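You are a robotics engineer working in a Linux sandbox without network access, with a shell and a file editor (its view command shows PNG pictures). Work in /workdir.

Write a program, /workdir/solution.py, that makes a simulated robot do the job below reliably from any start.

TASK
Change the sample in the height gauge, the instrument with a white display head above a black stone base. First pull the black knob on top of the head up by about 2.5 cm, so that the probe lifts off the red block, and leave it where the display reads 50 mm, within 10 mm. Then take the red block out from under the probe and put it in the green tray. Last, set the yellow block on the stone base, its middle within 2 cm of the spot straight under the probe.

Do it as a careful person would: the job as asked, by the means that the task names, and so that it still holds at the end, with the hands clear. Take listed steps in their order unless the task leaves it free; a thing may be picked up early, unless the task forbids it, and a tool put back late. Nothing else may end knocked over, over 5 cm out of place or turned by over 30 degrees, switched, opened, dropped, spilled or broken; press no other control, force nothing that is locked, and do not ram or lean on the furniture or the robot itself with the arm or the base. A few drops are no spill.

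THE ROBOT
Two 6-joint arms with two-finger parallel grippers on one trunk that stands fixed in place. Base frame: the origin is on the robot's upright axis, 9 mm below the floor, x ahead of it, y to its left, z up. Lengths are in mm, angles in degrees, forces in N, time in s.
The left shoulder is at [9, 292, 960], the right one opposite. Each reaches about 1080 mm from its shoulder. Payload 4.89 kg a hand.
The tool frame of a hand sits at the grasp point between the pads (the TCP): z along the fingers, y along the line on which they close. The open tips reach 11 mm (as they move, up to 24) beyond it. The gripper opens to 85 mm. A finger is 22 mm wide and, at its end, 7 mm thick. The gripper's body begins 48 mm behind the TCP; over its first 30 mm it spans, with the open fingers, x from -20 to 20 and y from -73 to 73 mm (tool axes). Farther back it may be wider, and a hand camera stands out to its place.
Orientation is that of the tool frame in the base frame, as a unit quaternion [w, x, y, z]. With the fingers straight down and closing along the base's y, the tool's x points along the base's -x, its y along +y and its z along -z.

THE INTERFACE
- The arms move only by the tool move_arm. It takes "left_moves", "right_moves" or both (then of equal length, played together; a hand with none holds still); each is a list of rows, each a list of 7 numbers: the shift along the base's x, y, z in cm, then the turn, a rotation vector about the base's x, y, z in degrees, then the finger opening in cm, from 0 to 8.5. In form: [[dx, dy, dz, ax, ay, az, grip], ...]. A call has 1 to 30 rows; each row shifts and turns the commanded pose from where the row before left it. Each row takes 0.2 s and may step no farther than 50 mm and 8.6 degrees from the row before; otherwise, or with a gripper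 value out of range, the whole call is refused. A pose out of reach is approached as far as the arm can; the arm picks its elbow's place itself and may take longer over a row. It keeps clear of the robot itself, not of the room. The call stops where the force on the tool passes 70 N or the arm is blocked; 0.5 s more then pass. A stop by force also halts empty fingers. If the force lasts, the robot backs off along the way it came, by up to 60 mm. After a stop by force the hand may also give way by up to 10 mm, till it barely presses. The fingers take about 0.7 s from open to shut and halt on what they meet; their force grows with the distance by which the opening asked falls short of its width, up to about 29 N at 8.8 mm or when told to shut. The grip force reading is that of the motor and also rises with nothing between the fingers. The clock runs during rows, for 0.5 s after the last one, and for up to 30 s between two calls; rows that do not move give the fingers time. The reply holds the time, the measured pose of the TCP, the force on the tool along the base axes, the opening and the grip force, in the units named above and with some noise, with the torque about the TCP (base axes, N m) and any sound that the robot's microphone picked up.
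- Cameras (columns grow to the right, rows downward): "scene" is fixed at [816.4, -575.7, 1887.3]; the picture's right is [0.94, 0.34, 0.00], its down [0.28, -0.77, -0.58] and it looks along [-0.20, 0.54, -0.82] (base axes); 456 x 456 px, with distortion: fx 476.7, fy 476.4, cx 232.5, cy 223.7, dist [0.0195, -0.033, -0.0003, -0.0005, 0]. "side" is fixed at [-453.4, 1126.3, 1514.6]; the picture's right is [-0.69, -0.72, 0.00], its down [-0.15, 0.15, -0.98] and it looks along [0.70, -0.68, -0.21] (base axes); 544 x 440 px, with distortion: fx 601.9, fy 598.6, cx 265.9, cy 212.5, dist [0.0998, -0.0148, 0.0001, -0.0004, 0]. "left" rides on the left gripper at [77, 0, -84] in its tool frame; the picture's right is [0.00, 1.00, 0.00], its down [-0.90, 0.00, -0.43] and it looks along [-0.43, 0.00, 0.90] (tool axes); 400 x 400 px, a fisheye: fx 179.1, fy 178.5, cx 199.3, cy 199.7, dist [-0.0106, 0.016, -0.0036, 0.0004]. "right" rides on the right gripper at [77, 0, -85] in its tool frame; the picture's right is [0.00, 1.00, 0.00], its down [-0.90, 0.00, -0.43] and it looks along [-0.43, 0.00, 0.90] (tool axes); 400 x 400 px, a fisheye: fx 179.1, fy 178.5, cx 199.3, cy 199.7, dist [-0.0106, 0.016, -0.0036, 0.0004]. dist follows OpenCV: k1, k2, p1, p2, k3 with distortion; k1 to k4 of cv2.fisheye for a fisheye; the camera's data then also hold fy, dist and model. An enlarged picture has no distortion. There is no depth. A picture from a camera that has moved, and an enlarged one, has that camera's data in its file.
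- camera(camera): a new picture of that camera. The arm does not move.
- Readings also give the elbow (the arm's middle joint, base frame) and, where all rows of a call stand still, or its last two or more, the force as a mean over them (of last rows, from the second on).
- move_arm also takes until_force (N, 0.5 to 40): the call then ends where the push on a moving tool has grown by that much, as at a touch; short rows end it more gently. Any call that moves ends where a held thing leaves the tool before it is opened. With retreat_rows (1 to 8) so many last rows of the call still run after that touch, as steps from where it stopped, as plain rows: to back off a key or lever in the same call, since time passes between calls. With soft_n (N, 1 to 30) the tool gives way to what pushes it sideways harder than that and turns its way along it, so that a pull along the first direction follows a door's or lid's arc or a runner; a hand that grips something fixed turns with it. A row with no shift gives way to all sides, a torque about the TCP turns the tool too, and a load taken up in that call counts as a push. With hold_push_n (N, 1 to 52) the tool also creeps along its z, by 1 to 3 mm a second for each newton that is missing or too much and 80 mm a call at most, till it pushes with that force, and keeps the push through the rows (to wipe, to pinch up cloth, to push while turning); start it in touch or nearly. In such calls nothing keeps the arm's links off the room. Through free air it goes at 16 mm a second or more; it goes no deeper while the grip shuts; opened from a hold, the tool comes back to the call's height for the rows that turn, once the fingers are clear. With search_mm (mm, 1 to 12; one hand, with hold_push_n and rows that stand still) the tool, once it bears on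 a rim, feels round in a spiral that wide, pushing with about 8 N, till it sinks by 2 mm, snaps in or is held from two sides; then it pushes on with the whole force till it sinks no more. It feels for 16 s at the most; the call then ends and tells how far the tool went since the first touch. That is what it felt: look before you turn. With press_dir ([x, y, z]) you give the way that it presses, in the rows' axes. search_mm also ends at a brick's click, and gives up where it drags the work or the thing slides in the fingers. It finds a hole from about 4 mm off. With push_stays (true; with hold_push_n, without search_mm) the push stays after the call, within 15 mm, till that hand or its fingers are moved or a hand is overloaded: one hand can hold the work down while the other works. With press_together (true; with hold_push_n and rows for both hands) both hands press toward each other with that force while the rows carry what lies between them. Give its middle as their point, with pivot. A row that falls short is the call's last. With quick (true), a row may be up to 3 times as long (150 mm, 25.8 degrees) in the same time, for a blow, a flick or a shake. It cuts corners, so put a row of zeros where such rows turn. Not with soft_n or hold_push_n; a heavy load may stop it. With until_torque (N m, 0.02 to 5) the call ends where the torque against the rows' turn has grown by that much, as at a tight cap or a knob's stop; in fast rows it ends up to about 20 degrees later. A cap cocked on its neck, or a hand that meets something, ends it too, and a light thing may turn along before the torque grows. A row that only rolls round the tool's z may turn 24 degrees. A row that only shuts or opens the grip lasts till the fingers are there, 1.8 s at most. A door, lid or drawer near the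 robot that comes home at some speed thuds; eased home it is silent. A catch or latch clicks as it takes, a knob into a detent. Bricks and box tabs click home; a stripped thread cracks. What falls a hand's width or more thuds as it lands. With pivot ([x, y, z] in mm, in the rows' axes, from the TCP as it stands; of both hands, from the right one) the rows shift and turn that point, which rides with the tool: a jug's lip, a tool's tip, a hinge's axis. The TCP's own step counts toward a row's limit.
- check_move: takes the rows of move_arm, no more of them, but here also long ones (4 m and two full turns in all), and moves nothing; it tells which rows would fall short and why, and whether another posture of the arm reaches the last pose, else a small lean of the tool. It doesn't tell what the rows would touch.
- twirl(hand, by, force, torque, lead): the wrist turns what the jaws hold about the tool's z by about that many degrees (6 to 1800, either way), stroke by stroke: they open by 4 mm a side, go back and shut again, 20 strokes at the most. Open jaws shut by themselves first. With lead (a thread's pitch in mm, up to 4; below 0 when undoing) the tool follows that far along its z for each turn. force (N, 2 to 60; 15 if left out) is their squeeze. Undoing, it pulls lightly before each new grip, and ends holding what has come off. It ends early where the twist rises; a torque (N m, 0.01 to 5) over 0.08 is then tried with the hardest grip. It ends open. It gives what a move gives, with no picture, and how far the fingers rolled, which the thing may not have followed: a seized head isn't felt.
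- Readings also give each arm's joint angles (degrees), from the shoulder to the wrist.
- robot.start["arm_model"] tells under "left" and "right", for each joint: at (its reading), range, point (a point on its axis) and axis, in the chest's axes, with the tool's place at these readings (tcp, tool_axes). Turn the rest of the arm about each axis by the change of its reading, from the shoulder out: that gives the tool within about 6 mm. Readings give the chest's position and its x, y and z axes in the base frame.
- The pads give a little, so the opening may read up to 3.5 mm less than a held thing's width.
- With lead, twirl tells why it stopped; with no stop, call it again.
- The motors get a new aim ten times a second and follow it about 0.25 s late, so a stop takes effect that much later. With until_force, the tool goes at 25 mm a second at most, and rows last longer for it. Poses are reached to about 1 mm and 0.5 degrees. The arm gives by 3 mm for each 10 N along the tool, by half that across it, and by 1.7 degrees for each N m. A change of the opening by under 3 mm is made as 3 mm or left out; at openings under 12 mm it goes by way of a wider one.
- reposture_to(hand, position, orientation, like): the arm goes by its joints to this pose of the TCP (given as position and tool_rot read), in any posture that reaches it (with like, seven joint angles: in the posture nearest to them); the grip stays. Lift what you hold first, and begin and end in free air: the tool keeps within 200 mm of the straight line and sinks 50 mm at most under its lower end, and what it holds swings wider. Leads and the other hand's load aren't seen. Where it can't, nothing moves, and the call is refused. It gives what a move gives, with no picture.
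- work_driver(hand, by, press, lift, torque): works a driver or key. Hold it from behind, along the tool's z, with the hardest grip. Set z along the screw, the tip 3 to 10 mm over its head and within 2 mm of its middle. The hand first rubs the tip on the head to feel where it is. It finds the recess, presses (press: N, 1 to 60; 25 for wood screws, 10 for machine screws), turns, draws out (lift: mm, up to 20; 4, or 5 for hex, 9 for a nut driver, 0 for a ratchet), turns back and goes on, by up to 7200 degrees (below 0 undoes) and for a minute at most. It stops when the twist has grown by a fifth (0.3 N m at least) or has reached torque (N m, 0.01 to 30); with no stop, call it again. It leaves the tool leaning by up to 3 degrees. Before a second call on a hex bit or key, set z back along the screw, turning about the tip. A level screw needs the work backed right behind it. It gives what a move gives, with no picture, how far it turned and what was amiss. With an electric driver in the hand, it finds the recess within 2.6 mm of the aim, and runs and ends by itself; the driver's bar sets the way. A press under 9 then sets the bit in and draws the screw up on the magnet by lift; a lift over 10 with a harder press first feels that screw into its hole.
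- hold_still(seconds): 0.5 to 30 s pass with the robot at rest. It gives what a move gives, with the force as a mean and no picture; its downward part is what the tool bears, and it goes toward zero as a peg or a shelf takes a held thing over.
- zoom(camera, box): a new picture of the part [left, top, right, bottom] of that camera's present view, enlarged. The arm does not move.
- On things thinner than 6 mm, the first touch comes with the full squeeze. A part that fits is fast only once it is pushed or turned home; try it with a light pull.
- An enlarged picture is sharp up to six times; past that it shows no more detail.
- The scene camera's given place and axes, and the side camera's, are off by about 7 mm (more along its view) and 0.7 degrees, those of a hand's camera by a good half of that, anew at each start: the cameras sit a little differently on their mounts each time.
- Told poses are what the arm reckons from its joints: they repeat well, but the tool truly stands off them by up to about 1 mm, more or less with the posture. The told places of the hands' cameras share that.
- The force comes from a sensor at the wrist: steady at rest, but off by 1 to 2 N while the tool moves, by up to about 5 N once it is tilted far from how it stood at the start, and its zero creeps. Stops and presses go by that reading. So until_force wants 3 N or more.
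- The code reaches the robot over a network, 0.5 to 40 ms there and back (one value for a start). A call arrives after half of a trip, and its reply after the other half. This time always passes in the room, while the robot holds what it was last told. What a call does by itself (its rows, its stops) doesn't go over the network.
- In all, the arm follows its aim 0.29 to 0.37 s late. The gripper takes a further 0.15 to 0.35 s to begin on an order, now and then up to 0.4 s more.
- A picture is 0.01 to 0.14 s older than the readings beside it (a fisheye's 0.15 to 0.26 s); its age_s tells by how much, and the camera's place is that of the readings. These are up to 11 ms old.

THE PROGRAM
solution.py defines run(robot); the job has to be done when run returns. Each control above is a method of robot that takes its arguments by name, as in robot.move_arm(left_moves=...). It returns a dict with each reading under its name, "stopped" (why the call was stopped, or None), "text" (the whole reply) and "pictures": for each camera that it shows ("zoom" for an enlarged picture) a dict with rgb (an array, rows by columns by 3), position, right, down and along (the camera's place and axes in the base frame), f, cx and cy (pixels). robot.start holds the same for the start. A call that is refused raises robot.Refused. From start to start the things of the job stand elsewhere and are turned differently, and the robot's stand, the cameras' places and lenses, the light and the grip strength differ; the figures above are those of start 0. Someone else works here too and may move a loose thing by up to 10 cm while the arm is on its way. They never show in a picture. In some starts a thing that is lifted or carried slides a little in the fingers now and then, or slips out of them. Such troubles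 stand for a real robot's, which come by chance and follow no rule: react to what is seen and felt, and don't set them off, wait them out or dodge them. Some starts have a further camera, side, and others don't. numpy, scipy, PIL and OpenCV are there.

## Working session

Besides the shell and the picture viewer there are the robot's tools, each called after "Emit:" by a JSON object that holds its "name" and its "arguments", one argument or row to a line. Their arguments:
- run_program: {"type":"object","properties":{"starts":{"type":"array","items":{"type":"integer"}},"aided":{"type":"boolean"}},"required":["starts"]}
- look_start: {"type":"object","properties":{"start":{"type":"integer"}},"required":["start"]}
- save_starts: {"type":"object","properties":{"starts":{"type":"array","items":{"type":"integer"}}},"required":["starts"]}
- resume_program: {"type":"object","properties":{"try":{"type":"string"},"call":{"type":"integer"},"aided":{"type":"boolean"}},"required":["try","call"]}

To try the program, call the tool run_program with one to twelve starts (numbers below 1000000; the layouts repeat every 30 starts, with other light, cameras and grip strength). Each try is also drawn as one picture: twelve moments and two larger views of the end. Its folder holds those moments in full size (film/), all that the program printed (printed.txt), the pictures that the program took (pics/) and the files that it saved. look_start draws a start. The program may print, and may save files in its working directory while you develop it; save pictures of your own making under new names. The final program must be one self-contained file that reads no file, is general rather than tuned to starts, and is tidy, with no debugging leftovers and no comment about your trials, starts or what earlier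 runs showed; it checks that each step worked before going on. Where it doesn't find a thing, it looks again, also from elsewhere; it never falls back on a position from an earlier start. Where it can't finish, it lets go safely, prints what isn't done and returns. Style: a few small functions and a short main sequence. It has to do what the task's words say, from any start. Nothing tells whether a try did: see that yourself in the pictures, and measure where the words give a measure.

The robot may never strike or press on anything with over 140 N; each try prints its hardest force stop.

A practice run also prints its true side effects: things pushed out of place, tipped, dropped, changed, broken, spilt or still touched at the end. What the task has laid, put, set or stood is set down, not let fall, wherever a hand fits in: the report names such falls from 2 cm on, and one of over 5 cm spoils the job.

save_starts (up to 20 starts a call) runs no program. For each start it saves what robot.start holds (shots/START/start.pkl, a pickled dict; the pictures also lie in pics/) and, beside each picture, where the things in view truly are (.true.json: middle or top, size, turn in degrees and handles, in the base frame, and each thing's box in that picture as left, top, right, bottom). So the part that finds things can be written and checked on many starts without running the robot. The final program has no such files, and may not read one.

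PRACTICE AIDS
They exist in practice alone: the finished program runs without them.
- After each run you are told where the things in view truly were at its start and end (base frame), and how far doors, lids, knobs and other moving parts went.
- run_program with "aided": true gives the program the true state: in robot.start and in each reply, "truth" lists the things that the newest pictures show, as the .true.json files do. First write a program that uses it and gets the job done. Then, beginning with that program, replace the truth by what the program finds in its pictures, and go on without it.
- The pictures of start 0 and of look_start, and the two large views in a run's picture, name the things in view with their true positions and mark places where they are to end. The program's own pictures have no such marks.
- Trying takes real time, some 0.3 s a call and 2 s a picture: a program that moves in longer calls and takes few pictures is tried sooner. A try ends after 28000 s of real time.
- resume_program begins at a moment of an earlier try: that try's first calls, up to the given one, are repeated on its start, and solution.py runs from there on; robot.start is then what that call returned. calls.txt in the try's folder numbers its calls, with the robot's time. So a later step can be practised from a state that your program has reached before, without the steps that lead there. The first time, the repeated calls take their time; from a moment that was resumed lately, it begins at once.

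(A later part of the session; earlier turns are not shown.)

```bash
cd /workdir && wc -l main.py dbg.py && sed -n 1,420p main.py
```

```text
  934 main.py
   51 dbg.py
  985 total
"""Change the sample in the height gauge.

Lengths are in mm and angles in degrees, in the robot's base frame.
A place is [x, y, z, yaw]: the middle of a thing's foot and its heading. The gauge's place is
the spot on the stone under the probe, heading from the display toward the column.
A pose is [x, y, z, yaw, tilt]: a hand's TCP, its fingers tilted from straight down toward yaw.
"""
from collections import namedtuple
from functools import partial
from itertools import chain, islice, product, starmap

import cv2
import numpy as np
from scipy.ndimage import binary_fill_holes
from scipy.optimize import least_squares
from scipy.spatial.transform import Rotation

UP = np.array([0.0, 0.0, 1.0])
WANTED_READING = 50

# Sizes and offsets are [ahead, left, up]; a shape is a list of (size, offset of the foot) boxes.
BLOCK = (40, 50, 22)
BLOCK_ON_EDGE = [(22, 50, 40), (22, 40, 50)]
TRAY, TRAY_FLOOR = (179, 140, 40), 4
TRAY_WALLS = [((179, 5, 40), (0, 67.5, 0)), ((179, 5, 40), (0, -67.5, 0)),
              ((5, 140, 40), (87, 0, 0)), ((5, 140, 40), (-87, 0, 0))]
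STONE_HEIGHT = 35
STONE = ((180, 150, STONE_HEIGHT), (20, 0, -STONE_HEIGHT))
HEAD, BUTTON = ((126, 60, 65), (37, 0, 140)), ((8, 16, 16), (-30, 0, 153))
COLUMN = ((26, 26, 240), (82, 0, 0))
PROBE, KNOB = ((8, 8, 200), (0, 0, 48)), ((26, 26, 50), (0, 0, 230))
KNOB_OVER_TIP, KNOB_WIDTH = 218, 25
NEXT_STATION, UPSTAND = ((300, 330, 500), (40, 435, -35)), ((200, 3000, 200), (540, 0, -35))
VICE = [((170, 150, 15), (0, 0, 0)), ((140, 100, 102), (15, 0, 0)), ((20, 50, 88), (-88, 0, 0))]
VICE_CRANK = ((115, 30, 90), (-120, 0, 0)), ((110, 30, 30), (-215, 0, 0))

# The display's middle, its digits' (offset to the left, weight), and the glyphs 0 to 9.
DISPLAY = np.array([-26.0, 0.0, 183.0])
DIGIT_PLACES = ((17.6, 10), (12.9, 1), (5.9, 0.1))
DIGITS = (
    "146640 499973 476445 464345 454346 564346 565445 588864 378961",
    "024530 488851 467851 125751 015751 015751 115751 357874 689997",
    "267652 689985 543576 002686 025774 268741 577300 787654 899996",
    "268863 799997 443477 013686 038984 013687 432377 898897 479984",
    "002453 025886 137886 257785 455675 664686 899998 445787 001475",
    "356664 689885 653100 688753 789997 222477 110377 776787 479985",
    "036762 389986 475222 576652 799986 675357 674257 588787 268984",
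    "467765 689998 112465 002564 014762 125741 246631 356520 356420",
    "057750 388874 355334 277653 179972 366444 453125 477665 168871",
    "145530 699974 675565 664356 687677 488987 112466 566665 589962",
)

# The arm, and the poses in which it works.
UPPER_ARM, FOREARM, WRIST_OFFSET, WRIST_LINK, HAND_LENGTH = 425, 392, 134, 100, 242
OPEN = 85
KNOB_TILT, BLOCK_TILT, BLOCK_TILTS = 60, 42, (48, 42, 35, 28, 14, 0)
GRASP_HEIGHT, CARRY_HEIGHT, FINGER_PLAY = 27, 54, 22
AMPLE_ROOM = 16

Thing = namedtuple("Thing", "place size")
Plan = namedtuple("Plan", "merit pose")
Hold = namedtuple("Hold", "width level_tilt")
USUAL_HOLD = Hold(BLOCK[1], BLOCK_TILT)


class Trouble(Exception):
    """A step didn't work."""


# ---------------------------------------------------------------- geometry

def unit(vectors):
    return vectors / np.linalg.norm(vectors, axis=-1, keepdims=True)


def wrap(angle, period=360):
    return (angle + period / 2) % period - period / 2


def bearing(vector):
    return np.degrees(np.arctan2(vector[1], vector[0]))


def level_axes(yaw):
    c, s = np.cos(np.radians(yaw)), np.sin(np.radians(yaw))
    return np.array([[c, s, 0], [-s, c, 0], [0, 0, 1]])


def world(place, offsets):
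    """Base-frame points for [ahead, left, up] offsets from a place or pose."""
    return place[:3] + np.asarray(offsets) @ level_axes(place[3])


def local(place, points):
    return (points - place[:3]) @ level_axes(place[3]).T


def shifted(pose, ahead=0, left=0, up=0):
    return np.r_[world(pose, (ahead, left, up)), pose[3:]]


def drawn_back(pose, length):
    """The pose that lies so far back along the fingers."""
    tilt = np.radians(pose[4])
    return shifted(pose, ahead=-length * np.sin(tilt), up=length * np.cos(tilt))


def attitudes(poses):
    return Rotation.from_euler("ZY", np.c_[poses[:, 3], 180 - poses[:, 4]], degrees=True)


def steps(waypoints, pace):
    """Poses along the waypoints, at most pace mm and 5 degrees apart, without the first."""
    counts = [max(np.linalg.norm((b - a)[:3]) / pace, np.linalg.norm((b - a)[3:]) / 5)
              for a, b in zip(waypoints, waypoints[1:])]
    return np.concatenate([np.linspace(a, b, int(count) + 2)[1:]
                           for a, b, count in zip(waypoints, waypoints[1:], counts)])


def corners_of(size, foot=(0, 0, 0), chamfer=1):
    """Corners of an upright box whose vertical edges are cut off."""
    a, b = size[0] / 2, size[1] / 2
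    return np.array([[i * x, j * y, z] for x, y in ((a - chamfer, b), (a, b - chamfer))
                     for i, j, z in product((-1, 1), (-1, 1), (0, size[2]))]) + foot


def box_distance(points, place, size, foot):
    beyond = abs(local(place, points) - foot - UP * size[2] / 2) - np.divide(size, 2)
    return np.linalg.norm(beyond.clip(0), axis=-1) + beyond.max(-1).clip(None, 0)


def is_over(point, place, size, foot=(0, 0, 0)):
    return all(abs(local(place, point[:3]) - foot)[:2] < np.divide(size[:2], 2))


def distance(a, b):
    return np.linalg.norm(a[:3] - b[:3])


# ---------------------------------------------------------------- seeing

class View:
    """A picture with its camera; shift corrects the camera's place along its own axes."""

    def __init__(self, picture, shift=(0, 0, 0)):
        self.rgb = picture["rgb"].astype(np.float32)
        self.channels = cv2.split(cv2.GaussianBlur(self.rgb, (0, 0), 0.6))
        self.axes = np.array([picture[key] for key in ("right", "down", "along")])
        self.eye = picture["position"] + np.asarray(shift) @ self.axes
        self.lens = cv2.fisheye if picture.get("model") == "fisheye" else cv2
        self.dist = np.array(picture.get("dist", np.zeros(4)), float)
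        self.matrix = np.array([[picture["f"], 0, picture["cx"]],
                                [0, picture.get("fy", picture["f"]), picture["cy"]], [0, 0, 1]])

    def pixels(self, points):
        seen = ((points - self.eye) @ self.axes.T).reshape(-1, 1, 3)
        pixels, _ = self.lens.projectPoints(seen, np.zeros(3), np.zeros(3), self.matrix, self.dist)
        return pixels.reshape(*points.shape[:-1], 2).astype(np.float32)

    def rays(self, pixels):
        flat = self.lens.undistortPoints(pixels.reshape(-1, 1, 2), self.matrix, self.dist)[:, 0]
        return unit(np.c_[flat, np.ones(len(flat))] @ self.axes)

    def brightness(self, pixels):
        return cv2.remap(self.rgb[..., 1], pixels, None, cv2.INTER_LINEAR)


class Outline:
    """A convex silhouette: how far it extends in each direction round its line of sight."""

    def __init__(self, view, rays):
        self.eye, self.aim = view.eye, unit(rays.min(0) + rays.max(0))
        across = unit(np.cross(self.aim, view.axes[1]))
        angles = np.radians(np.arange(0, 360, 6))[:, None]
        self.fan = np.cos(angles) * across + np.sin(angles) * np.cross(self.aim, across)
        self.extents = self.extents_of(rays)
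        self.bleed = 1.5 / view.matrix[0, 0]

    def extents_of(self, rays):
        return (rays / (rays @ self.aim)[:, None] @ self.fan.T).max(0)

    def misfit(self, corners):
        """By how many mm a shape's silhouette differs, apart from an even bleed of colour."""
        rays = corners - self.eye
        excess = self.extents_of(rays) - self.extents
        bleed = np.median(excess.reshape(2, -1).mean(0)).clip(-self.bleed, self.bleed)
        return (excess - bleed) * np.linalg.norm(rays.mean(0))

    def at_height(self, z):
        return self.eye + self.aim * (z - self.eye[2]) / min(self.aim[2], -1e-3)


def trimmed_hull(patch, trim):
    """The convex hull of a patch, without offshoots thinner than that share of it."""
    patch = np.pad(binary_fill_holes(patch), 1).astype(np.uint8)
    depth = cv2.distanceTransform(patch, cv2.DIST_L2, 5)
    thin = trim * depth.max()
    patch[cv2.distanceTransform(np.uint8(depth < thin), cv2.DIST_L2, 5) > 1.4 * thin] = 0
    return cv2.convexHull(cv2.findNonZero(patch)) - 1


def outlines(view, score, trim, core=0):
    """The outlines of the largest patches where score is above 0, and in part above core."""
    score = cv2.resize(score, None, fx=3, fy=3)
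    mask = cv2.morphologyEx(np.uint8(score > 0), cv2.MORPH_OPEN, np.ones((7, 7), np.uint8))
    _, labels, stats, _ = cv2.connectedComponentsWithStats(mask)
    areas, cores = stats[:, 4], np.bincount(labels[score > core], minlength=len(stats))
    for label in 1 + np.argsort(-areas[1:])[:12]:
        x, y, width, height, area = stats[label]
        if area > 400 and cores[label] > area / 8:
            hull = trimmed_hull(labels[y:y + height, x:x + width] == label, trim) + (x, y)
            yield Outline(view, view.rays((hull - 1) / 3))


def coloured(view, colour):
    """The outlines of the patches of that colour, with more or less of what glare has paled."""
    r, g, b = view.channels
    excess, levels = {"red": (r - np.maximum(g, b) - abs(g - b), (0.42, 0.2, 0.08)),
                      "yellow": (np.minimum(r, g) - b - abs(r - g) / 2, (0.42, 0.32, 0.24, 0.1)),
                      "green": (g - np.maximum(r, b), (0.15, 0.08)),
                      "blue": (np.minimum(b - r, 5 * (b - g)), (0.12, 0.04, -0.03))}[colour]
    strength = excess / (np.max([r, g, b], 0) + 10)
    trim = 0.35 if colour in ("red", "yellow") else 0  # the blocks are mirrored in the column
    return [seen for level in levels
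            for seen in outlines(view, strength - level, trim, core=levels[0] - level)]


def stony(view, bounds):
    """The outlines of the largest dark patch and the largest grey patch within those points."""
    region = np.zeros(view.rgb.shape[:2], np.uint8)
    cv2.fillConvexPoly(region, cv2.convexHull(view.pixels(bounds)).astype(np.int32), 1)
    r, g, b = view.channels
    for level in (r + g + b, np.maximum(r, g) - b) if region.any() else ():
        limit = np.percentile(level[region > 0], [10, 90]).mean()
        yield from islice(outlines(view, np.where(region, limit - level, -10), trim=0.25), 1)


def fit(parts, guess, free_height=False):
    """(misfit, place) for the place at which all (corners, outline) pairs agree best."""
    free = np.eye(4)[[0, 1, 2, 3] if free_height else [0, 1, 3]]

    def misfits(change):
        place = guess + change @ free
        return np.concatenate([seen.misfit(world(place, corners)) for corners, seen in parts])

    best = least_squares(misfits, np.zeros(len(free)), loss="cauchy", f_scale=1.5, ftol=1e-4)
    return abs(best.fun).mean(), guess + best.x @ free


def sightings(view, colour, corners, heights):
    """Yield (misfit, place, outline) for each patch that could be that shape at such a height."""
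    size = np.ptp(corners, axis=0)
    for seen, z in product(coloured(view, colour), heights):
        middle = seen.at_height(z + size[2] / 2)
        width = 2 * seen.extents.mean() * (middle - seen.eye) @ seen.aim
        if 0.5 < width / size.max() < 1.6 and seen.aim[2] < -0.28 and np.hypot(*middle[:2]) < 1500:
            yield *best_of(fit([(corners, seen)], np.r_[middle[:2], z, bearing(middle) + turn])
                           for turn in (-60, -20, 20, 60, 90)), seen


def best_of(fits, worst=np.inf):
    """The (misfit, ...) entry with the smallest misfit, or None if none is under worst."""
    return min((each for each in fits if each[0] < worst), key=lambda each: each[0], default=None)


def find_bench(views):
    """The bench's height, from where the lines of sight to the tray cross, or None."""
    tray = corners_of(TRAY, chamfer=10)
    found = [best_of(sightings(view, "green", tray, range(600, 1100, 50)), 4) for view in views]
    found = [each for each in found if each]
    crossing = best_of([fit([(tray, a[2]), (tray, b[2])], a[1], free_height=True)
                        for a, b in product(found, found) if a[2].aim @ b[2].aim < 0.97], 8)
    return crossing and crossing[1][2]


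def find_gauge(views, bench):
    """The gauge's rough place, from the red block and the stone round it, or None."""
    block, stone = corners_of(BLOCK, chamfer=4), corners_of(*STONE)
    surroundings = corners_of((280, 280, STONE_HEIGHT), chamfer=80)
    best = best_of([fit([(block, red), (stone, grey)], np.r_[place[:3], bearing(place) + turn])
                    for view in views
                    for _, place, red in sightings(view, "red", block, [bench + STONE_HEIGHT])
                    for grey in stony(view, place[:3] - surroundings)
                    for turn in (-60, -20, 20, 60)], 8)


def find_vice(views, gauge):
    """The vice's place, or None. It faces the bench's front, as the gauge does."""
    corners = np.concatenate([corners_of(*box) for box in VICE])
    best = best_of([fit([(corners, seen)], np.r_[place[:3], gauge[3]]) for view in views
                    for _, place, seen in sightings(view, "blue", corners, [gauge[2] - STONE_HEIGHT])], 7)


def camera_shift(views, pose):
    """How far a hand's camera sits off its told place, from the edges of the open finger pads.

    The views are all of that camera, and the first was taken in the given pose.
    """
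    edges = [(np.linspace(a, b, 6), np.array(outward)) for a, b, outward in (
        ((-9, 42.5, 11), (9, 42.5, 11), (0, 0, 2.5)),
        ((-11, 42.5, -20), (-11, 42.5, 8), (-2.5, 0, 0)),
        ((11, 43.5, 11), (11, 48.5, 11), (0, 0, 2)),
        ((11, 50, -6), (11, 50, 9), (0, 1.2, 0)))]
    shift = np.zeros(3)
    for step, count, band in ((2, 8, 1), (0.5, 4, 0.6)):
        shifts = shift + step * np.array(list(product(range(-count, count + 1), repeat=3)))
        levels = []
        for side in (-band, band):
            points = np.concatenate([(line + side * outward) * (1, mirror, 1)
                                     for line, outward in edges for mirror in (1, -1)])
            points = pose[:3] + attitudes(pose[None])[0].apply(points)
            pixels = views[0].pixels(points - (shifts @ views[0].axes)[:, None])
            levels.append(np.log([view.brightness(pixels) + 10 for view in views]))
        shift = shifts[(levels[1] - levels[0]).clip(-0.2, 1).sum((0, 2)).argmax()]
    return shift


def head_front(view, middle, yaw, half_width, half_height, step):
    """(picture, its points): a piece of the head's front face, as if seen square on."""
    left, up = np.meshgrid(np.arange(half_width - step / 2, -half_width, -step),
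                           np.arange(half_height - step / 2, -half_height, -step))
    grid = middle + np.dstack([0 * up, left, up]) @ level_axes(yaw)
    return view.brightness(view.pixels(grid)), grid


def find_display(view, gauge):
    """The middle of the dark display window, near where the gauge's place puts it, or None."""
    face, grid = head_front(view, world(gauge, DISPLAY), gauge[3], 50, 40, 0.25)
    window = np.pad(np.zeros((88, 208), np.float32), 12, constant_values=1)
    match = cv2.matchTemplate(np.sqrt(face), window, cv2.TM_CCOEFF_NORMED)
    _, likeness, _, (column, row) = cv2.minMaxLoc(match)
    if likeness < 0.55:
        return None
    return grid[row + window.shape[0] // 2, column + window.shape[1] // 2]


def read_display(view, window, yaw):
    """The number on the display, to a tenth, or None if its digits aren't clear."""
    glyphs = [np.float32([list(map(int, row)) for row in glyph.split()]) for glyph in DIGITS]
    number = 0
    for left, weight in DIGIT_PLACES:
        offsets = list(product([-1.7], left + np.linspace(-0.8, 0.8, 9), np.linspace(0, 1, 4)))
        cells = [head_front(view, middle, yaw, 2.1, 3.15, 0.7)[0]
                 for middle in world(np.r_[window, yaw], offsets)]
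        likeness = [max(cv2.matchTemplate(cell, glyph, cv2.TM_CCOEFF_NORMED).item()
                        for cell in cells) for glyph in glyphs]
        if max(likeness) < 0.7:
            return None
        number += weight * np.argmax(likeness)
    return number


# ---------------------------------------------------------------- moving

class Arm:
    """One arm with its gripper and camera."""

    def __init__(self, robot, side):
        self.robot, self.side, self.reply = robot, side, robot.start
        self.base = np.add(robot.start["arm_model"][side]["point"][0], robot.start["chest position"])
        self.offset = WRIST_OFFSET if side == "right" else -WRIST_OFFSET
        self.home = self.pose
        self.grip = OPEN
        self.held = None
        self.hindered_at = []
        self.camera_shift = np.zeros(3)

    @property
    def pose(self):
        _, y, z = Rotation.from_quat(np.roll(self.reply[self.side + "_tool_rot"], -1)).apply(np.eye(3))
        at, yaw = self.reply[self.side + "_position"], bearing(y) - 90
        return self.facing_out(np.r_[at, yaw, bearing([-z[2], z @ level_axes(yaw)[0]])])

    @property
    def opening(self):
        return self.reply[self.side + "_opening"]

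    def outward(self, point):
        return bearing(point[:3] - self.base)

    def facing_out(self, pose):
        """The same pose, with the yaw counted from the way in which the arm points."""
        return np.r_[pose[:3], self.outward(pose) + wrap(pose[3] - self.outward(pose)), pose[4]]

    def joints(self, poses):
        """For each pose, the bends of the arm from the wrist to the elbow, and its spare reach."""
        fingers = attitudes(poses).apply(UP)
        wrist = poses[:, :3] - HAND_LENGTH * fingers
        x, y, _ = (wrist - self.base).T
        swing = np.arctan2(y, x) - np.arcsin((self.offset / np.hypot(x, y)).clip(-1, 1))
        across = np.c_[-np.sin(swing), np.cos(swing), 0 * swing]
        bend = wrist - WRIST_LINK * unit(np.cross(fingers, across))
        end = bend - self.offset * across
        span, way = np.linalg.norm(end - self.base, axis=1)[:, None], unit(end - self.base)
        along = (UPPER_ARM ** 2 - FOREARM ** 2 + span ** 2) / (2 * span)
        rise = np.sqrt((UPPER_ARM ** 2 - along ** 2).clip(0))
        elbow = self.base + along * way + rise * np.cross(way, across)
        spare = np.min([2 * (UPPER_ARM + FOREARM - 2 - span[:, 0]), np.hypot(x, y) - 170,
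                        135 - abs(wrap(poses[:, 3] - np.degrees(swing)))], axis=0)
        return (wrist, bend, end, elbow), spare

    def spheres(self, poses, opening):
        """(centres for each pose, radii) of spheres that fill the hand, the wrist and the forearm."""
        half = opening / 2
        finger = [(0, half + 2, 12 - opening / 8, 8), (0, half + 2, -10, 11), (0, half + 13, -35, 17),
                  (0, half / 2 + 31, -64, 21), (0, 18, -69, 21)]
        hand = np.array(finger + [(x, -y, z, r) for x, y, z, r in finger]
                        + [(81, 0, -93, 17), (55, 0, -105, 15)]
                        + [(0, 0, -z, 39) for z in range(105, 270, 20)])
        centres = [poses[:, None, :3] + hand[:, :3] @ attitudes(poses).inv().as_matrix()]
        joints, _ = self.joints(poses)
        for a, b, count in zip(joints, joints[1:], (5, 7, 16)):
            centres.append(np.linspace(a, b + 25 * unit(b - a), count, axis=1))
        centres = np.concatenate(centres, axis=1)
        return centres, np.r_[hand[:, 3], np.full(centres.shape[1] - len(hand), 45)]

    def send(self, rows, **options):
        self.reply = self.robot.move_arm(**{self.side + "_moves": rows}, **options)
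```

```bash
cd /workdir && sed -n 420,960p main.py
```

```text
        self.reply = self.robot.move_arm(**{self.side + "_moves": rows}, **options)
        return self.reply["stopped"]

    def move(self, target, pace=30, **options):
        """Go straight toward a pose; tell why the arm stopped, if it did."""
        poses = steps([self.pose, target], pace)
        now = Rotation.from_quat([np.roll(self.reply[self.side + "_tool_rot"], -1)])
        turns = Rotation.concatenate([now, attitudes(poses)])
        rows = np.c_[np.diff(poses[:, :3], axis=0, prepend=[self.pose[:3]]) / 10,
                     (turns[1:] * turns[:-1].inv()).as_rotvec(degrees=True),
                     np.full(len(poses), self.grip / 10)].tolist()
        for first in range(0, len(rows), 30):
            if self.send(rows[first:first + 30], **options):
                break
        return self.reply["stopped"]

    def reach(self, target, pace=30, **options):
        """Go straight to a pose, and make sure of it."""
        stopped = self.move(target, pace, **options)
        if self.held and abs(self.opening - self.held.width) > 6:
            self.held = None
            raise Trouble("the block slipped out of the fingers")
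        if distance(self.pose, target) > 6:
            raise Trouble(f"the {self.side} hand didn't get there: {stopped}")

    def set_grip(self, opening, **options):
        self.grip = opening
        self.send([[0, 0, 0, 0, 0, 0, opening / 10]] * 7, **options)

    def picture(self):
        self.reply = self.robot.hold_still(seconds=0.5)
        return self.robot.camera(camera=self.side)["pictures"][self.side]

    def look(self):
        return View(self.picture(), self.camera_shift)

    def look_closer(self, view, point, radius):
        """An enlarged view of what lies within radius of a point in the present view."""
        half = radius * view.matrix[0, 0] / np.linalg.norm(point - view.eye)
        middle = view.pixels(point).clip(half, np.array(view.rgb.shape[1::-1]) - half)
        box = np.r_[middle - half, middle + half].round().astype(int).tolist()
        return View(self.robot.zoom(camera=self.side, box=box)["pictures"]["zoom"], self.camera_shift)


class Bench:
    """What is known of the things on the bench, and the arms that work among them."""

    def __init__(self, robot):
        self.robot = robot
        self.arms = [Arm(robot, "left"), Arm(robot, "right")]
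        self.arm = self.height = self.gauge = self.vice = None
        self.things = {}
        self.first_places = []

    def scene(self):
        return View(self.robot.camera(camera="scene")["pictures"]["scene"])

    def surface_under(self, point):
        if is_over(point, self.gauge, *STONE):
            return self.gauge[2]
        if "green" in self.things and is_over(point, *self.things["green"]):
            return self.height + TRAY_FLOOR
        return self.height

    def spot(self, colour, view):
        """Note where the tray or block of that colour is; tell whether the view shows it."""
        if colour == "green":
            sizes, chamfer, heights = [TRAY], 10, [self.height]
        else:
            sizes, chamfer = [BLOCK, *BLOCK_ON_EDGE], 4
            heights = [self.height, self.height + TRAY_FLOOR, self.gauge[2]]
        best = best_of([(misfit + (size in BLOCK_ON_EDGE)
                         + 3 * (size != TRAY and place[2] != self.surface_under(place)), Thing(place, size))
                        for size in sizes for misfit, place, _ in
                        sightings(view, colour, corners_of(size, chamfer=chamfer), heights)
                        if distance(place, self.gauge) < 750], 4)
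        if best:
            self.things[colour] = best[1]
        return best is not None

    def obstacles(self, ignore=None):
        """The (place, size, foot) boxes that an arm has to keep clear of."""
        boxes = []
        if self.gauge is not None:
            boxes += [(self.gauge, *box)
                      for box in (STONE, HEAD, BUTTON, COLUMN, PROBE, KNOB, NEXT_STATION, UPSTAND)]
        if self.vice is not None:
            boxes += [(self.vice, *box) for box in (*VICE, *VICE_CRANK)]
        for colour, (place, size) in self.things.items():
            if colour != ignore:
                boxes += [(place, *box) for box in (TRAY_WALLS if size == TRAY else [(size, 0)])]
        return boxes

    def room(self, arm, waypoints, opening=OPEN, ignore=None):
        """The least clearance or spare reach of an arm along the waypoints."""
        poses = np.r_[[waypoints[0]], steps(waypoints, 15)]
        spare = arm.joints(poses)[1].min()
        if spare < 0:
            return spare
        centres, radii = arm.spheres(poses, opening)
        other, = (each for each in self.arms if each is not arm)
        boxes = self.obstacles(ignore) + [(other.home, (170, 170, 330), (-25, 0, -25))]
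        return min(spare, *((box_distance(centres, *box) - radii).min() for box in boxes))

    def use(self, arm):
        """Work with that arm from now on; the other one goes home."""
        if self.arm not in (None, arm):
            self.travel(self.arm.home)
        self.arm = arm

    def travel(self, target, ignore=None):
        """Take the working arm to a pose by the shortest way that leaves enough room."""
        arm, start = self.arm, self.arm.pose
        wanted = min(AMPLE_ROOM * (1 if arm.held else 2),
                     *(self.room(arm, [end, end], arm.opening, ignore) - 2 for end in (start, target)))
        best_room, best_way = -np.inf, None
        for way in detours(start, target, climb_cost=4 if arm.held else 1):
            room = self.room(arm, way, arm.opening, ignore)
            if room > best_room + 1:
                best_room, best_way = room, way
            if best_room >= wanted:
                break
        if best_room < min(wanted, 0):
            raise Trouble(f"there is no free way for the {arm.side} arm")
        for pose in best_way[1:]:
            arm.reach(pose, pace=20 if arm.held else 35)


def detours(start, target, climb_cost):
    """Ways between two poses, straight or through shifted waypoints, the shortest first."""
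    ways = [[start, target]]
    level = (-160, -70, 0, 70, 160)
    for shift, shares in product(product(level, level, (0, 25, 80, 180, 300)),
                                 ((0,), (0.5,), (1,), (0, 1))):
        ways.append([start, *(start + share * (target - start) + np.r_[shift, 0, 0]
                              for share in shares), target])
    return sorted(ways, key=lambda way: np.linalg.norm(
        np.diff(way, axis=0) * (1, 1, climb_cost, 0, 0), axis=1).sum())


# ---------------------------------------------------------------- choosing poses

def choose(options):
    """The plan for the best of (room, awkwardness, pose) options; with no pose if none has room."""
    plans = [Plan(min(room, AMPLE_ROOM) - awkwardness, pose)
             for room, awkwardness, pose in options if room > 0]
    return max(plans, key=lambda plan: plan.merit, default=Plan(-1000, None))


def holding_pose(arm, point, yaw, tilt):
    """The pose in which the arm holds a block whose foot is at that point."""
    pose = np.r_[point[:3], yaw, tilt]
    return arm.facing_out(shifted(pose, ahead=-14 * np.sin(np.radians(tilt)), up=GRASP_HEIGHT))


def carried(bench, pose):
    """The pose, moved to the height at which a held block clears the tray and the stone."""
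    return np.r_[pose[:2], bench.height + CARRY_HEIGHT + GRASP_HEIGHT, pose[3:]]


def way_out(bench, pose):
    """The poses by which a block is lifted; on the stone it is also drawn away from the probe."""
    if is_over(pose, bench.gauge, (140, 150), (35, 0, 0)):
        return [drawn_back(pose, 15), carried(bench, shifted(pose, ahead=-60))]
    return [carried(bench, pose)]


def hold_on(block, pose):
    """A block's width between the pads in that pose, and the tilt at which it then lies flat."""
    sideways = abs(wrap(pose[3] - block.place[3], 180)) > 45
    return Hold(block.size[0 if sideways else 1], pose[4] + (0 if block.size == BLOCK else 90))


def slant(arm, tilt):
    """How far the held block is from lying flat at that tilt."""
    return abs(wrap(tilt - (arm.held or USUAL_HOLD).level_tilt, 180))


def plan_gauge_view(bench, arm):
    """A pose from which the hand's camera sees the stone and the display."""
    def option(turn, back):
        pose = arm.facing_out(shifted(np.r_[bench.gauge + (0, 0, 0, turn), 45], -back, 0, 230))
        return bench.room(arm, [pose, pose]) / 3, (abs(turn) + back - 100) / 20, pose
    return choose(starmap(option, product((0, -15, 15, -30, 30), (100, 140, 180, 220))))


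def plan_knob(bench, arm, reading):
    """A pose that has the knob between the pads."""
    def option(turn):
        place = bench.gauge + (0, 0, KNOB_OVER_TIP + reading, turn)
        pose = arm.facing_out(drawn_back(np.r_[place, KNOB_TILT], 6))
        way = [drawn_back(pose, 70), pose, shifted(pose, up=WANTED_READING - reading)]
        return bench.room(arm, way), abs(turn) / 20, pose
    return choose(map(option, range(-60, 61, 15)))


def plan_block_view(bench, arm, colour):
    """A pose from which the hand's camera looks steeply down on a block."""
    place = bench.things[colour].place
    grasp = plan_grasp(bench, arm, colour).pose
    yaw = arm.outward(place) if grasp is None else grasp[3]

    def option(turn, ahead, up):
        pose = arm.facing_out(shifted(np.r_[place[:3], yaw + turn, BLOCK_TILT], ahead, 0, up))
        return bench.room(arm, [pose, pose]) / 2, (abs(turn) + abs(up - 150 + ahead) - ahead) / 20, pose
    return choose(starmap(option, product((0, -30, 30), (20, -30, -80, -130), (130, 180, 230))))


def plan_grasp(bench, arm, colour):
    """A pose that has a block between the pads."""
    block = bench.things[colour]

    def option(turn, skew, tilt, short):
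        pose = shifted(holding_pose(arm, block.place, block.place[3] + turn + skew, tilt), -short)
        way = [drawn_back(pose, 60), pose, *way_out(bench, pose)]
        room = bench.room(arm, way, hold_on(block, pose).width + FINGER_PLAY, colour)
        twist = abs(pose[3] - arm.outward(pose)) + 2 * abs(wrap(pose[3] - bench.gauge[3]))
        return room, twist / 60 + abs(skew) / 2 + min(abs(BLOCK_TILT - tilt), 24) / 2 + short, pose
    turns = range(0, 360, 90 if block.size == BLOCK else 180)
    return choose(starmap(option, product(turns, (0, -15, 15, -30, 30), BLOCK_TILTS, (0, 10))))


def plan_rest(bench, arm, spots, turns):
    """A pose in which the held block is lowered onto one of the (point, awkwardness) spots."""
    def option(spot, turn, tilt):
        pose = holding_pose(arm, spot[0], arm.outward(spot[0]) + turn, tilt)
        room = bench.room(arm, [pose, shifted(pose, up=CARRY_HEIGHT)], BLOCK[1] + FINGER_PLAY)
        hindrances = sum(np.linalg.norm((pose - each)[:4]) < 50 for each in arm.hindered_at)
        return room, spot[1] + abs(turn) / 40 + slant(arm, tilt) / 2 + 15 * hindrances, pose
    tilts = sorted(BLOCK_TILTS, key=lambda tilt: slant(arm, tilt))[:3]
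    return choose(starmap(option, product(spots, turns, tilts)))


def plan_tray(bench, arm):
    """A pose in which the held block rests in the tray."""
    tray = bench.things["green"].place
    spots = [(world(tray, (ahead, left, TRAY_FLOOR)), np.hypot(ahead, 2 * left) / 15)
             for ahead, left in product(range(-50, 51, 25), range(-32, 33, 16))]
    return plan_rest(bench, arm, spots, range(-90, 91, 15))


def plan_free_spot(bench, arm):
    """A pose in which the held block rests on the bench, well away from other things."""
    shares = np.array([each for each in product(range(7), repeat=3) if sum(each) == 6]) / 6
    points = np.c_[shares @ np.array(bench.first_places)[:, :2], np.full(len(shares), bench.height)]
    gaps = np.min([box_distance(points, *box) for box in bench.obstacles()], axis=0)
    spots = [(point, -min(gap, 100) / 5) for point, gap in zip(points, gaps) if gap > 40]
    return plan_rest(bench, arm, spots, (-30, 0, 30))


def plan_stone(bench, arm):
    """A pose in which the held block rests under the probe."""
    def option(turn, tilt):
        pose = holding_pose(arm, bench.gauge, bench.gauge[3] + turn, tilt)
        room = bench.room(arm, [drawn_back(pose, 75), pose], OPEN, "yellow")
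        return room, abs(turn) / 15 + slant(arm, tilt), pose
    tilts = [tilt for tilt in BLOCK_TILTS if slant(arm, tilt) < 20]
    return choose(starmap(option, product(range(-90, 91, 15), tilts)))


def choose_arm(bench, point, first, then):
    """Go on with the arm that has the best plans from two planners, else with the nearer one."""
    def merit(arm):
        plans = first(bench, arm).merit + max(then(bench, arm).merit, -100)
        return plans + 4 * (arm is bench.arm) - distance(point, arm.base) / 100
    bench.use(max(bench.arms, key=merit))


def planned(bench, planner, what):
    pose = planner(bench, bench.arm).pose
    if pose is None:
        raise Trouble(f"{what} is out of reach or hemmed in")
    return pose


# ---------------------------------------------------------------- looking

def calibrate(arm):
    """Find the hand's camera's true place, from the fingers before changing backgrounds."""
    views = [arm.look()]
    for turn in (-20, 20):
        arm.reach(arm.home + (0, 0, 0, turn, 0))
        views.append(arm.look())
    arm.reach(arm.home)
    arm.camera_shift = camera_shift(views, arm.home)


def overview(bench, arm, yaw):
    """Look out over the bench from the arm's home, its wrist staying where it is."""
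    bench.use(arm)
    wrist = drawn_back(arm.home, HAND_LENGTH)[:3]
    bench.travel(arm.facing_out(drawn_back(np.r_[wrist, yaw, 35], -HAND_LENGTH)))
    return arm.look()


def survey(bench):
    """Find the bench, the gauge and what stands round it."""
    for arm in bench.arms:
        calibrate(arm)
    views = [bench.scene()]
    for yaws in ((-15, 15), (25, -25), (-50, 50), (60, -60)):
        views += [overview(bench, arm, yaw) for arm, yaw in zip(bench.arms, yaws)]
        bench.height = find_bench(views)
        bench.gauge = bench.height and find_gauge(views, bench.height)
        if bench.gauge is not None:
            break
    else:
        raise Trouble("the gauge, the red block and the tray aren't all to be seen")
    beside = world(bench.gauge, (0, -450, 0))
    arm = min(bench.arms, key=lambda arm: distance(arm.home, beside))
    views.append(overview(bench, arm, bearing(beside - arm.home[:3])))
    choose_arm(bench, bench.gauge, plan_gauge_view, partial(plan_knob, reading=BLOCK[2]))
    inspect_gauge(bench)
    bench.vice = find_vice(views[1:], bench.gauge)
    if bench.vice is None:
        bench.vice = find_vice(views[:1], bench.gauge)
    bench.first_places = [locate(bench, colour) for colour in ("green", "red", "yellow")]


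def inspect_gauge(bench):
    """Measure the gauge's place from close by, and return what its display reads."""
    arm, stone = bench.arm, corners_of(*STONE)
    surroundings = corners_of(np.add(STONE[0], (80, 80, 0)), STONE[1])
    for nudge in ((0, 0, 0), (15, 0, -5), (-25, 15, 15), (-15, -15, -10)):
        bench.travel(shifted(planned(bench, plan_gauge_view, "the gauge"), *nudge))
        view = arm.look()
        parts = [(stone, dark) for dark in stony(view, world(bench.gauge, surroundings))][:1]
        if not parts:
            continue
        gauge = fit(parts, bench.gauge)[1]
        close = arm.look_closer(view, world(gauge, DISPLAY), 50)
        for _ in range(2):
            window = find_display(close, gauge)
            if window is None:
                break
            sight = Outline(close, unit(window - close.eye)[None])
            misfit, gauge = fit(parts + [(DISPLAY[None], sight)], gauge, free_height=True)
        else:
            reading = read_display(close, window, gauge[3])
            if reading is not None and misfit < 10:
                bench.gauge, bench.height = gauge, gauge[2] - STONE_HEIGHT
                return reading
    raise Trouble("the gauge's display can't be read")


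def other_views(bench):
    """Yield new views of the scene and, if the hand is free, from other places."""
    yield bench.scene()
    for turn in () if bench.arm.held else (0, -50, 50):
        yield overview(bench, bench.arm, bearing(bench.gauge[:3] - bench.arm.home[:3]) + turn)
        yield bench.scene()


def locate(bench, colour):
    """Find a thing's place anew, and with it the tray's if the hand's camera shows that."""
    own_view = bench.arm.look()
    bench.spot("green", own_view)
    for view in chain([own_view], other_views(bench)):
        if bench.spot(colour, view):
            return bench.things[colour].place
    raise Trouble(f"nothing {colour} is to be seen")


def seen_elsewhere(bench, colour):
    """Whether the hand's camera clearly shows a block away from its noted place."""
    place, size = bench.things[colour]
    best = best_of([fit([(corners_of(size, chamfer=4), seen)], place)
                    for seen in coloured(bench.arm.look(), colour)], 1.5)
    return best is not None and distance(best[1], place) > 16


# ---------------------------------------------------------------- handling

def fetch(bench, colour, destination):
    """Look at a block from above and, unless it has moved, pick it up.

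    Held in a way that doesn't suit its destination, it is put aside for a better grasp.
    """
    expected = bench.things[colour].place
    choose_arm(bench, expected, partial(plan_grasp, colour=colour), destination)
    bench.travel(planned(bench, partial(plan_block_view, colour=colour), f"the {colour} block"))
    if distance(locate(bench, colour), expected) < 15:
        pick_up(bench, colour)
        if destination(bench, bench.arm).pose is None:
            put_aside(bench)


def pick_up(bench, colour):
    """Grasp a block and lift it, drawing it out first if it lies under the probe."""
    arm, block = bench.arm, bench.things[colour]
    pose = planned(bench, partial(plan_grasp, colour=colour), f"the {colour} block")
    hold = hold_on(block, pose)
    arm.set_grip(hold.width + FINGER_PLAY)
    bench.travel(drawn_back(pose, 60))
    if not arm.move(pose, until_force=8) and not seen_elsewhere(bench, colour):
        arm.set_grip(0)
    if abs(arm.opening - hold.width) > 13:
        let_go(arm, hold.width)
        raise Trouble(f"the {colour} block wasn't between the fingers")
    arm.held = hold._replace(width=arm.opening)
    del bench.things[colour]
    for waypoint in way_out(bench, pose):
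        arm.reach(waypoint, pace=8)


def set_down(bench):
    """Lower the held block till it bears on what is under it, and let go."""
    arm, above = bench.arm, bench.arm.pose
    resting = np.r_[above[:2], bench.surface_under(above) + GRASP_HEIGHT, above[3:]]
    overhang = 25 * np.sin(np.radians(slant(arm, above[4])))
    if not arm.move(shifted(resting, up=overhang + 8), pace=4, until_force=6):
        arm.move(shifted(resting, up=-5), pace=1, until_force=4)
    if arm.pose[2] > resting[2] + overhang + 12:
        arm.hindered_at.append(resting)
        arm.reach(above, pace=10)
        raise Trouble("something was in the way of the block")
    let_go(arm, arm.held.width)


def let_go(arm, width):
    arm.held = None
    arm.set_grip(width + FINGER_PLAY)
    arm.reach(drawn_back(arm.pose, 70), pace=12)


def put_aside(bench):
    bench.travel(carried(bench, planned(bench, plan_free_spot, "a free spot on the bench")))
    set_down(bench)


# ---------------------------------------------------------------- the job
# Each step looks first. It returns True if its aim is met, and else works toward it.

def raise_probe(bench):
    """raising the probe to 50 mm"""
    reading = inspect_gauge(bench)
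    if abs(reading - WANTED_READING) < 5:
        return True
    arm, pose = bench.arm, planned(bench, partial(plan_knob, reading=reading), "the knob")
    arm.set_grip(OPEN)
    bench.travel(drawn_back(pose, 70))
    if not arm.move(pose, until_force=8):
        arm.set_grip(0, soft_n=3)
    if abs(arm.opening - KNOB_WIDTH) < 7:
        arm.move(shifted(arm.pose, up=WANTED_READING - reading), pace=3)
    arm.set_grip(OPEN)
    arm.reach(drawn_back(arm.pose, 70))
    return False


def red_into_tray(bench):
    """putting the red block in the tray"""
    if not bench.arm.held:
        if is_over(locate(bench, "red"), bench.things["green"].place, np.subtract(TRAY, 30)):
            return True
        fetch(bench, "red", plan_tray)
    else:
        expected = bench.things["green"].place
        bench.travel(carried(bench, planned(bench, plan_tray, "the tray")))
        if distance(locate(bench, "green"), expected) < 15:
            bench.travel(carried(bench, planned(bench, plan_tray, "the tray")))
            set_down(bench)
            bench.travel(shifted(bench.arm.pose, up=60))
    return False


def yellow_under_probe(bench):
    """setting the yellow block under the probe"""
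    if not bench.arm.held:
        if distance(locate(bench, "yellow"), bench.gauge) < 10:
            return True
        fetch(bench, "yellow", plan_stone)
    else:
        pose = planned(bench, plan_stone, "the spot under the probe")
        bench.travel(carried(bench, shifted(pose, ahead=-60)))
        bench.arm.reach(shifted(pose, up=12), pace=12)
        set_down(bench)
        bench.travel(planned(bench, plan_gauge_view, "the gauge"))
    return False


def persist(bench, step):
    """Repeat a step, also after trouble, till it finds that its aim is met."""
    for _ in range(20):
        try:
            if step(bench):
                return
        except Trouble as trouble:
            print("Trying again:", trouble)
    raise Trouble("it didn't come right after many attempts")


def withdraw(bench):
    """Set down what is still held, and take the arm home."""
    if bench.arm and bench.arm.held:
        put_aside(bench)
    bench.use(None)


def run(robot):
    bench = Bench(robot)
    job = [raise_probe, red_into_tray, yellow_under_probe]
    left_to_do = job
    try:
        survey(bench)
        for step in job + job:  # the second round makes sure that everything still holds
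            left_to_do = job[job.index(step):]
            persist(bench, step)
        print("The sample is changed.")
    except (Trouble, robot.Refused) as trouble:
        print(f"Not done: {'; '.join(step.__doc__ for step in left_to_do)} ({trouble})")
    try:
        withdraw(bench)
    except (Trouble, robot.Refused) as trouble:
        print("The hand isn't clear of the work:", trouble)
```

```bash
cd /workdir && cat dbg.py && cat ed.py && cat summ.py && cat ev_cal.py && ls runs
```

```text
# ======== development log (appended for practice runs only)
import pickle as _pk, time as _tm
np.set_printoptions(precision=1, suppress=True, linewidth=200)
_LOG=[]; _T={}; _B=[]; _P=[]
def _log(*a): _LOG.append(' '.join(str(x) for x in a))
def _err(name, place, off):
    t=_T.get(name)
    if not t: return ''
    c=t.get('centre',t.get('top')); z=t['foot_top_z'][0] if 'foot_top_z' in t else c[2]
    return 'ERR '+str(np.r_[place[:2]-c[:2],place[2]-z,wrap(place[3]-t['yaw']-off,180)])
class _Spy:
    def __init__(s,r): s.r=r; s.start=r.start; s.Refused=r.Refused; s.n=0
    def __getattr__(s,n):
        f=getattr(s.r,n)
        def g(**k):
            r=f(**k); s.n+=1
            ch=[]
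            for t in r.get('truth') or []:
                o=_T.get(t['name']); _T[t['name']]=t
                if o and 'centre' in t and t['name'] in('test block','marked drilling block','finished parts tray') and (o['centre']!=t['centre'] or o['yaw']!=t['yaw']): ch.append(f"   ~ {t['name'][:4]} {t['centre']} {t['yaw']} {t.get('foot_top_z')}")
            if n in('camera','zoom'): _P.append(dict(n=s.n,kind=n,cam=k['camera'],pic=list(r['pictures'].values())[0],T=dict(_T),shift={a.side:a.camera_shift for a in _B[0].arms}.get(k['camera'],np.zeros(3)),gauge=_B[0].gauge,things={c:tuple(v) for c,v in _B[0].things.items()},pose=_B[0].arm and _B[0].arm.pose,held=bool(_B[0].arm and _B[0].arm.held)))
            if n=='move_arm':
                h='left' if 'left_moves' in k else 'right'
                snd=[l for l in r['text'].split('\n') if 'sound' in l or 'heard' in l or 'short' in l]
                _log(f"#{s.n} t={r['clock']} {h} {len(k[h+'_moves'])}r",{a:b for a,b in k.items() if 'moves' not in a} or '',r[h+'_position'],'F',r[h+'_ft_force'],'o',r[h+'_opening'],'elb',r[h+'_joint angles'][3],(r['stopped'] or ''),snd or '')
            elif n in('camera','zoom'): _log(f"#{s.n} {n} {k['camera']}")
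            _LOG.extend(ch)
            return r
        return g
def _wrap(name, after, cls=None):
    f=getattr(cls,name) if cls else globals()[name]
    def g(*a,**k):
        t=_tm.process_time(); r=f(*a,**k); after(r,_tm.process_time()-t,*a); return r
    g.__doc__=f.__doc__
    setattr(cls,name,g) if cls else globals().__setitem__(name,g)
_N={'red':('test block',90),'yellow':('marked drilling block',90),'green':('finished parts tray',0)}
_wrap('spot',lambda r,t,b,c,*a:_log('  spot',c,r,*( [b.things[c].place,b.things[c].size,_err(_N[c][0],b.things[c].place,_N[c][1])] if r else []),f'{t:.1f}s'),Bench)
_wrap('inspect_gauge',lambda r,t,b:_log('  gauge',b.gauge,_err('height gauge anvil',b.gauge,90),'reading',r,70-_T['height gauge probe']['now'] if _T else ''))
for _n in('find_bench','find_gauge','find_vice','camera_shift','read_display','seen_elsewhere'):
    _wrap(_n,lambda r,t,*a,_n=_n:_log('  '+_n,r,f'{t:.1f}s'))
for _n in('plan_gauge_view','plan_knob','plan_grasp','plan_tray','plan_stone','plan_block_view','plan_free_spot'):
    _wrap(_n,lambda r,t,b,arm,*a,_n=_n:_log('  '+_n,arm.side,round(r[0],1),r[1],f'{t:.1f}s'))
_wrap('__init__',lambda r,t,b,*a:_B.append(b),Bench)
_run=run
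_print=print
def print(*a): _log('PRINT',*a); _print(*a)
def run(robot):
    try: _run(_Spy(robot))
    finally: open('log.txt','w').write('\n'.join(_LOG)+'\n'); _pk.dump(_P,open('views.pkl','wb'))
class Ed:
    def __init__(s,f='main.py'): s.f=f; s.s=open(f).read()
    def between(s,a,b,new):
        i=s.s.index(a); j=s.s.index(b,i) if b else len(s.s); s.s=s.s[:i]+new+s.s[j:]
    def rep(s,a,b):
        assert s.s.count(a)==1,(a,s.s.count(a)); s.s=s.s.replace(a,b)
    def save(s):
        open(s.f,'w').write(s.s); open('solution.py','w').write(open('main.py').read()+open('dbg.py').read())
import sys,glob,re
for d in sorted(sum([glob.glob('runs/'+a+'*/log.txt') for a in sys.argv[1:]],[])):
    L=open(d).read().split('\n'); o=[]
    for l in L:
        m=re.search(r'ERR \[(.*?)\]',l)
        if m:
            e=[float(x) for x in m[1].split()]
            if max(map(abs,e[:3]))>(6 if 'gauge' in l else 12): o.append(l.split()[0 if 'gauge' in l else 1]+str([round(x) for x in e]))
        if 'False' in l and 'spot' in l: o.append('no'+l.split()[1])
        if ' None' in l and ('find_' in l or 'read_' in l): o.append(l.split()[0]+'=None')
        if 'stopped' in l and "'until_force': 4" not in l: o.append(l.split()[0]+':'+l.split('hand): ')[-1][:22])
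        if 'short' in l: o.append(l.split()[0]+':short')
        if "'until_force': 4" in l and 'stopped' not in l: o.append(l.split()[0]+':notouch')
        if 'seen_elsewhere True' in l: o.append('ELSE')
    print(d[5:-8],*o)
import pickle,sys,glob
from multiprocessing import Pool
from main import *
from ev_spot import tp
cv2.setNumThreads(1)
np.set_printoptions(precision=1,suppress=True,linewidth=250)
def one(d):
    P=pickle.load(open(d,'rb')); out=[]
    for side in('left','right'):
        parts=[]; last=None; nz=0
        for p in P:
            if p['cam']!=side or p['pose'] is None or p['held']: continue
            v=View(p['pic']); a=p['T']['height gauge anvil']; g=np.r_[a['top'],a['yaw']+90]; used=p['shift']
            if p['kind']=='zoom':
                w=find_display(v,g); nz+=1
                if w is not None and nz<4: parts.append((world(g,DISPLAY[None]),Outline(v,unit(w-v.eye)[None]),ax))
                continue
            ax=v.axes
            if last is not None and distance(last,v.eye)<20: continue
            last=v.eye
            for c in('red','yellow','green'):
                cs=world(tp(p['T'],c),corners_of(TRAY,chamfer=10) if c=='green' else corners_of(BLOCK,chamfer=4))
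                best=best_of([(*fit([(cs-cs.mean(0),s)],np.r_[cs.mean(0),0],True),s) for s in coloured(v,c) if s.aim@unit(cs.mean(0)-v.eye)>.99],1.3 if c=='green' else .7)
                if best and distance(best[1],cs.mean(0))<40: parts.append((cs,best[2],ax))
        if nz==0: continue
        def res(x):
            o=[]
            for cs,s,ax in parts:
                o.append(s.misfit(s.eye+Rotation.from_rotvec(x[3:]@ax,degrees=True).apply(cs-s.eye-x[:3]@ax)))
            return np.r_[np.concatenate(o),x[3:]*3]
        r=least_squares(res,np.zeros(6),loss='soft_l1',f_scale=1)
        cal=[p['pic'] for p in P if p['cam']==side and p['pose'] is None]
        out.append((d[5:-10],side,len(parts),r.x,used,abs(r.fun).mean(),cal))
    return out
if __name__=='__main__':
    R=sum(Pool(2).map(one,sorted(sum([glob.glob('runs/'+a+'*/views.pkl') for a in sys.argv[1:]],[]))),[])
    pickle.dump(R,open('/tmp/cal.pkl','wb'))
    for r in R: print(*r[:4],'pad err',r[4]-r[3][:3],round(r[5],2))
003_start0
004_start0
005_start10
005_start19
005_start22
005_start23
005_start4
005_start5
005_start9
007_start0
008_start0
009_start1
009_start2
009_start3
009_start4
009_start5
009_start6
010_start1
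010_start4
010_start5
010_start6
011_start10
011_start11
011_start12
011_start13
011_start4
011_start7
011_start8
011_start9
012_start14
012_start15
012_start16
012_start17
012_start18
012_start19
012_start20
012_start4
```

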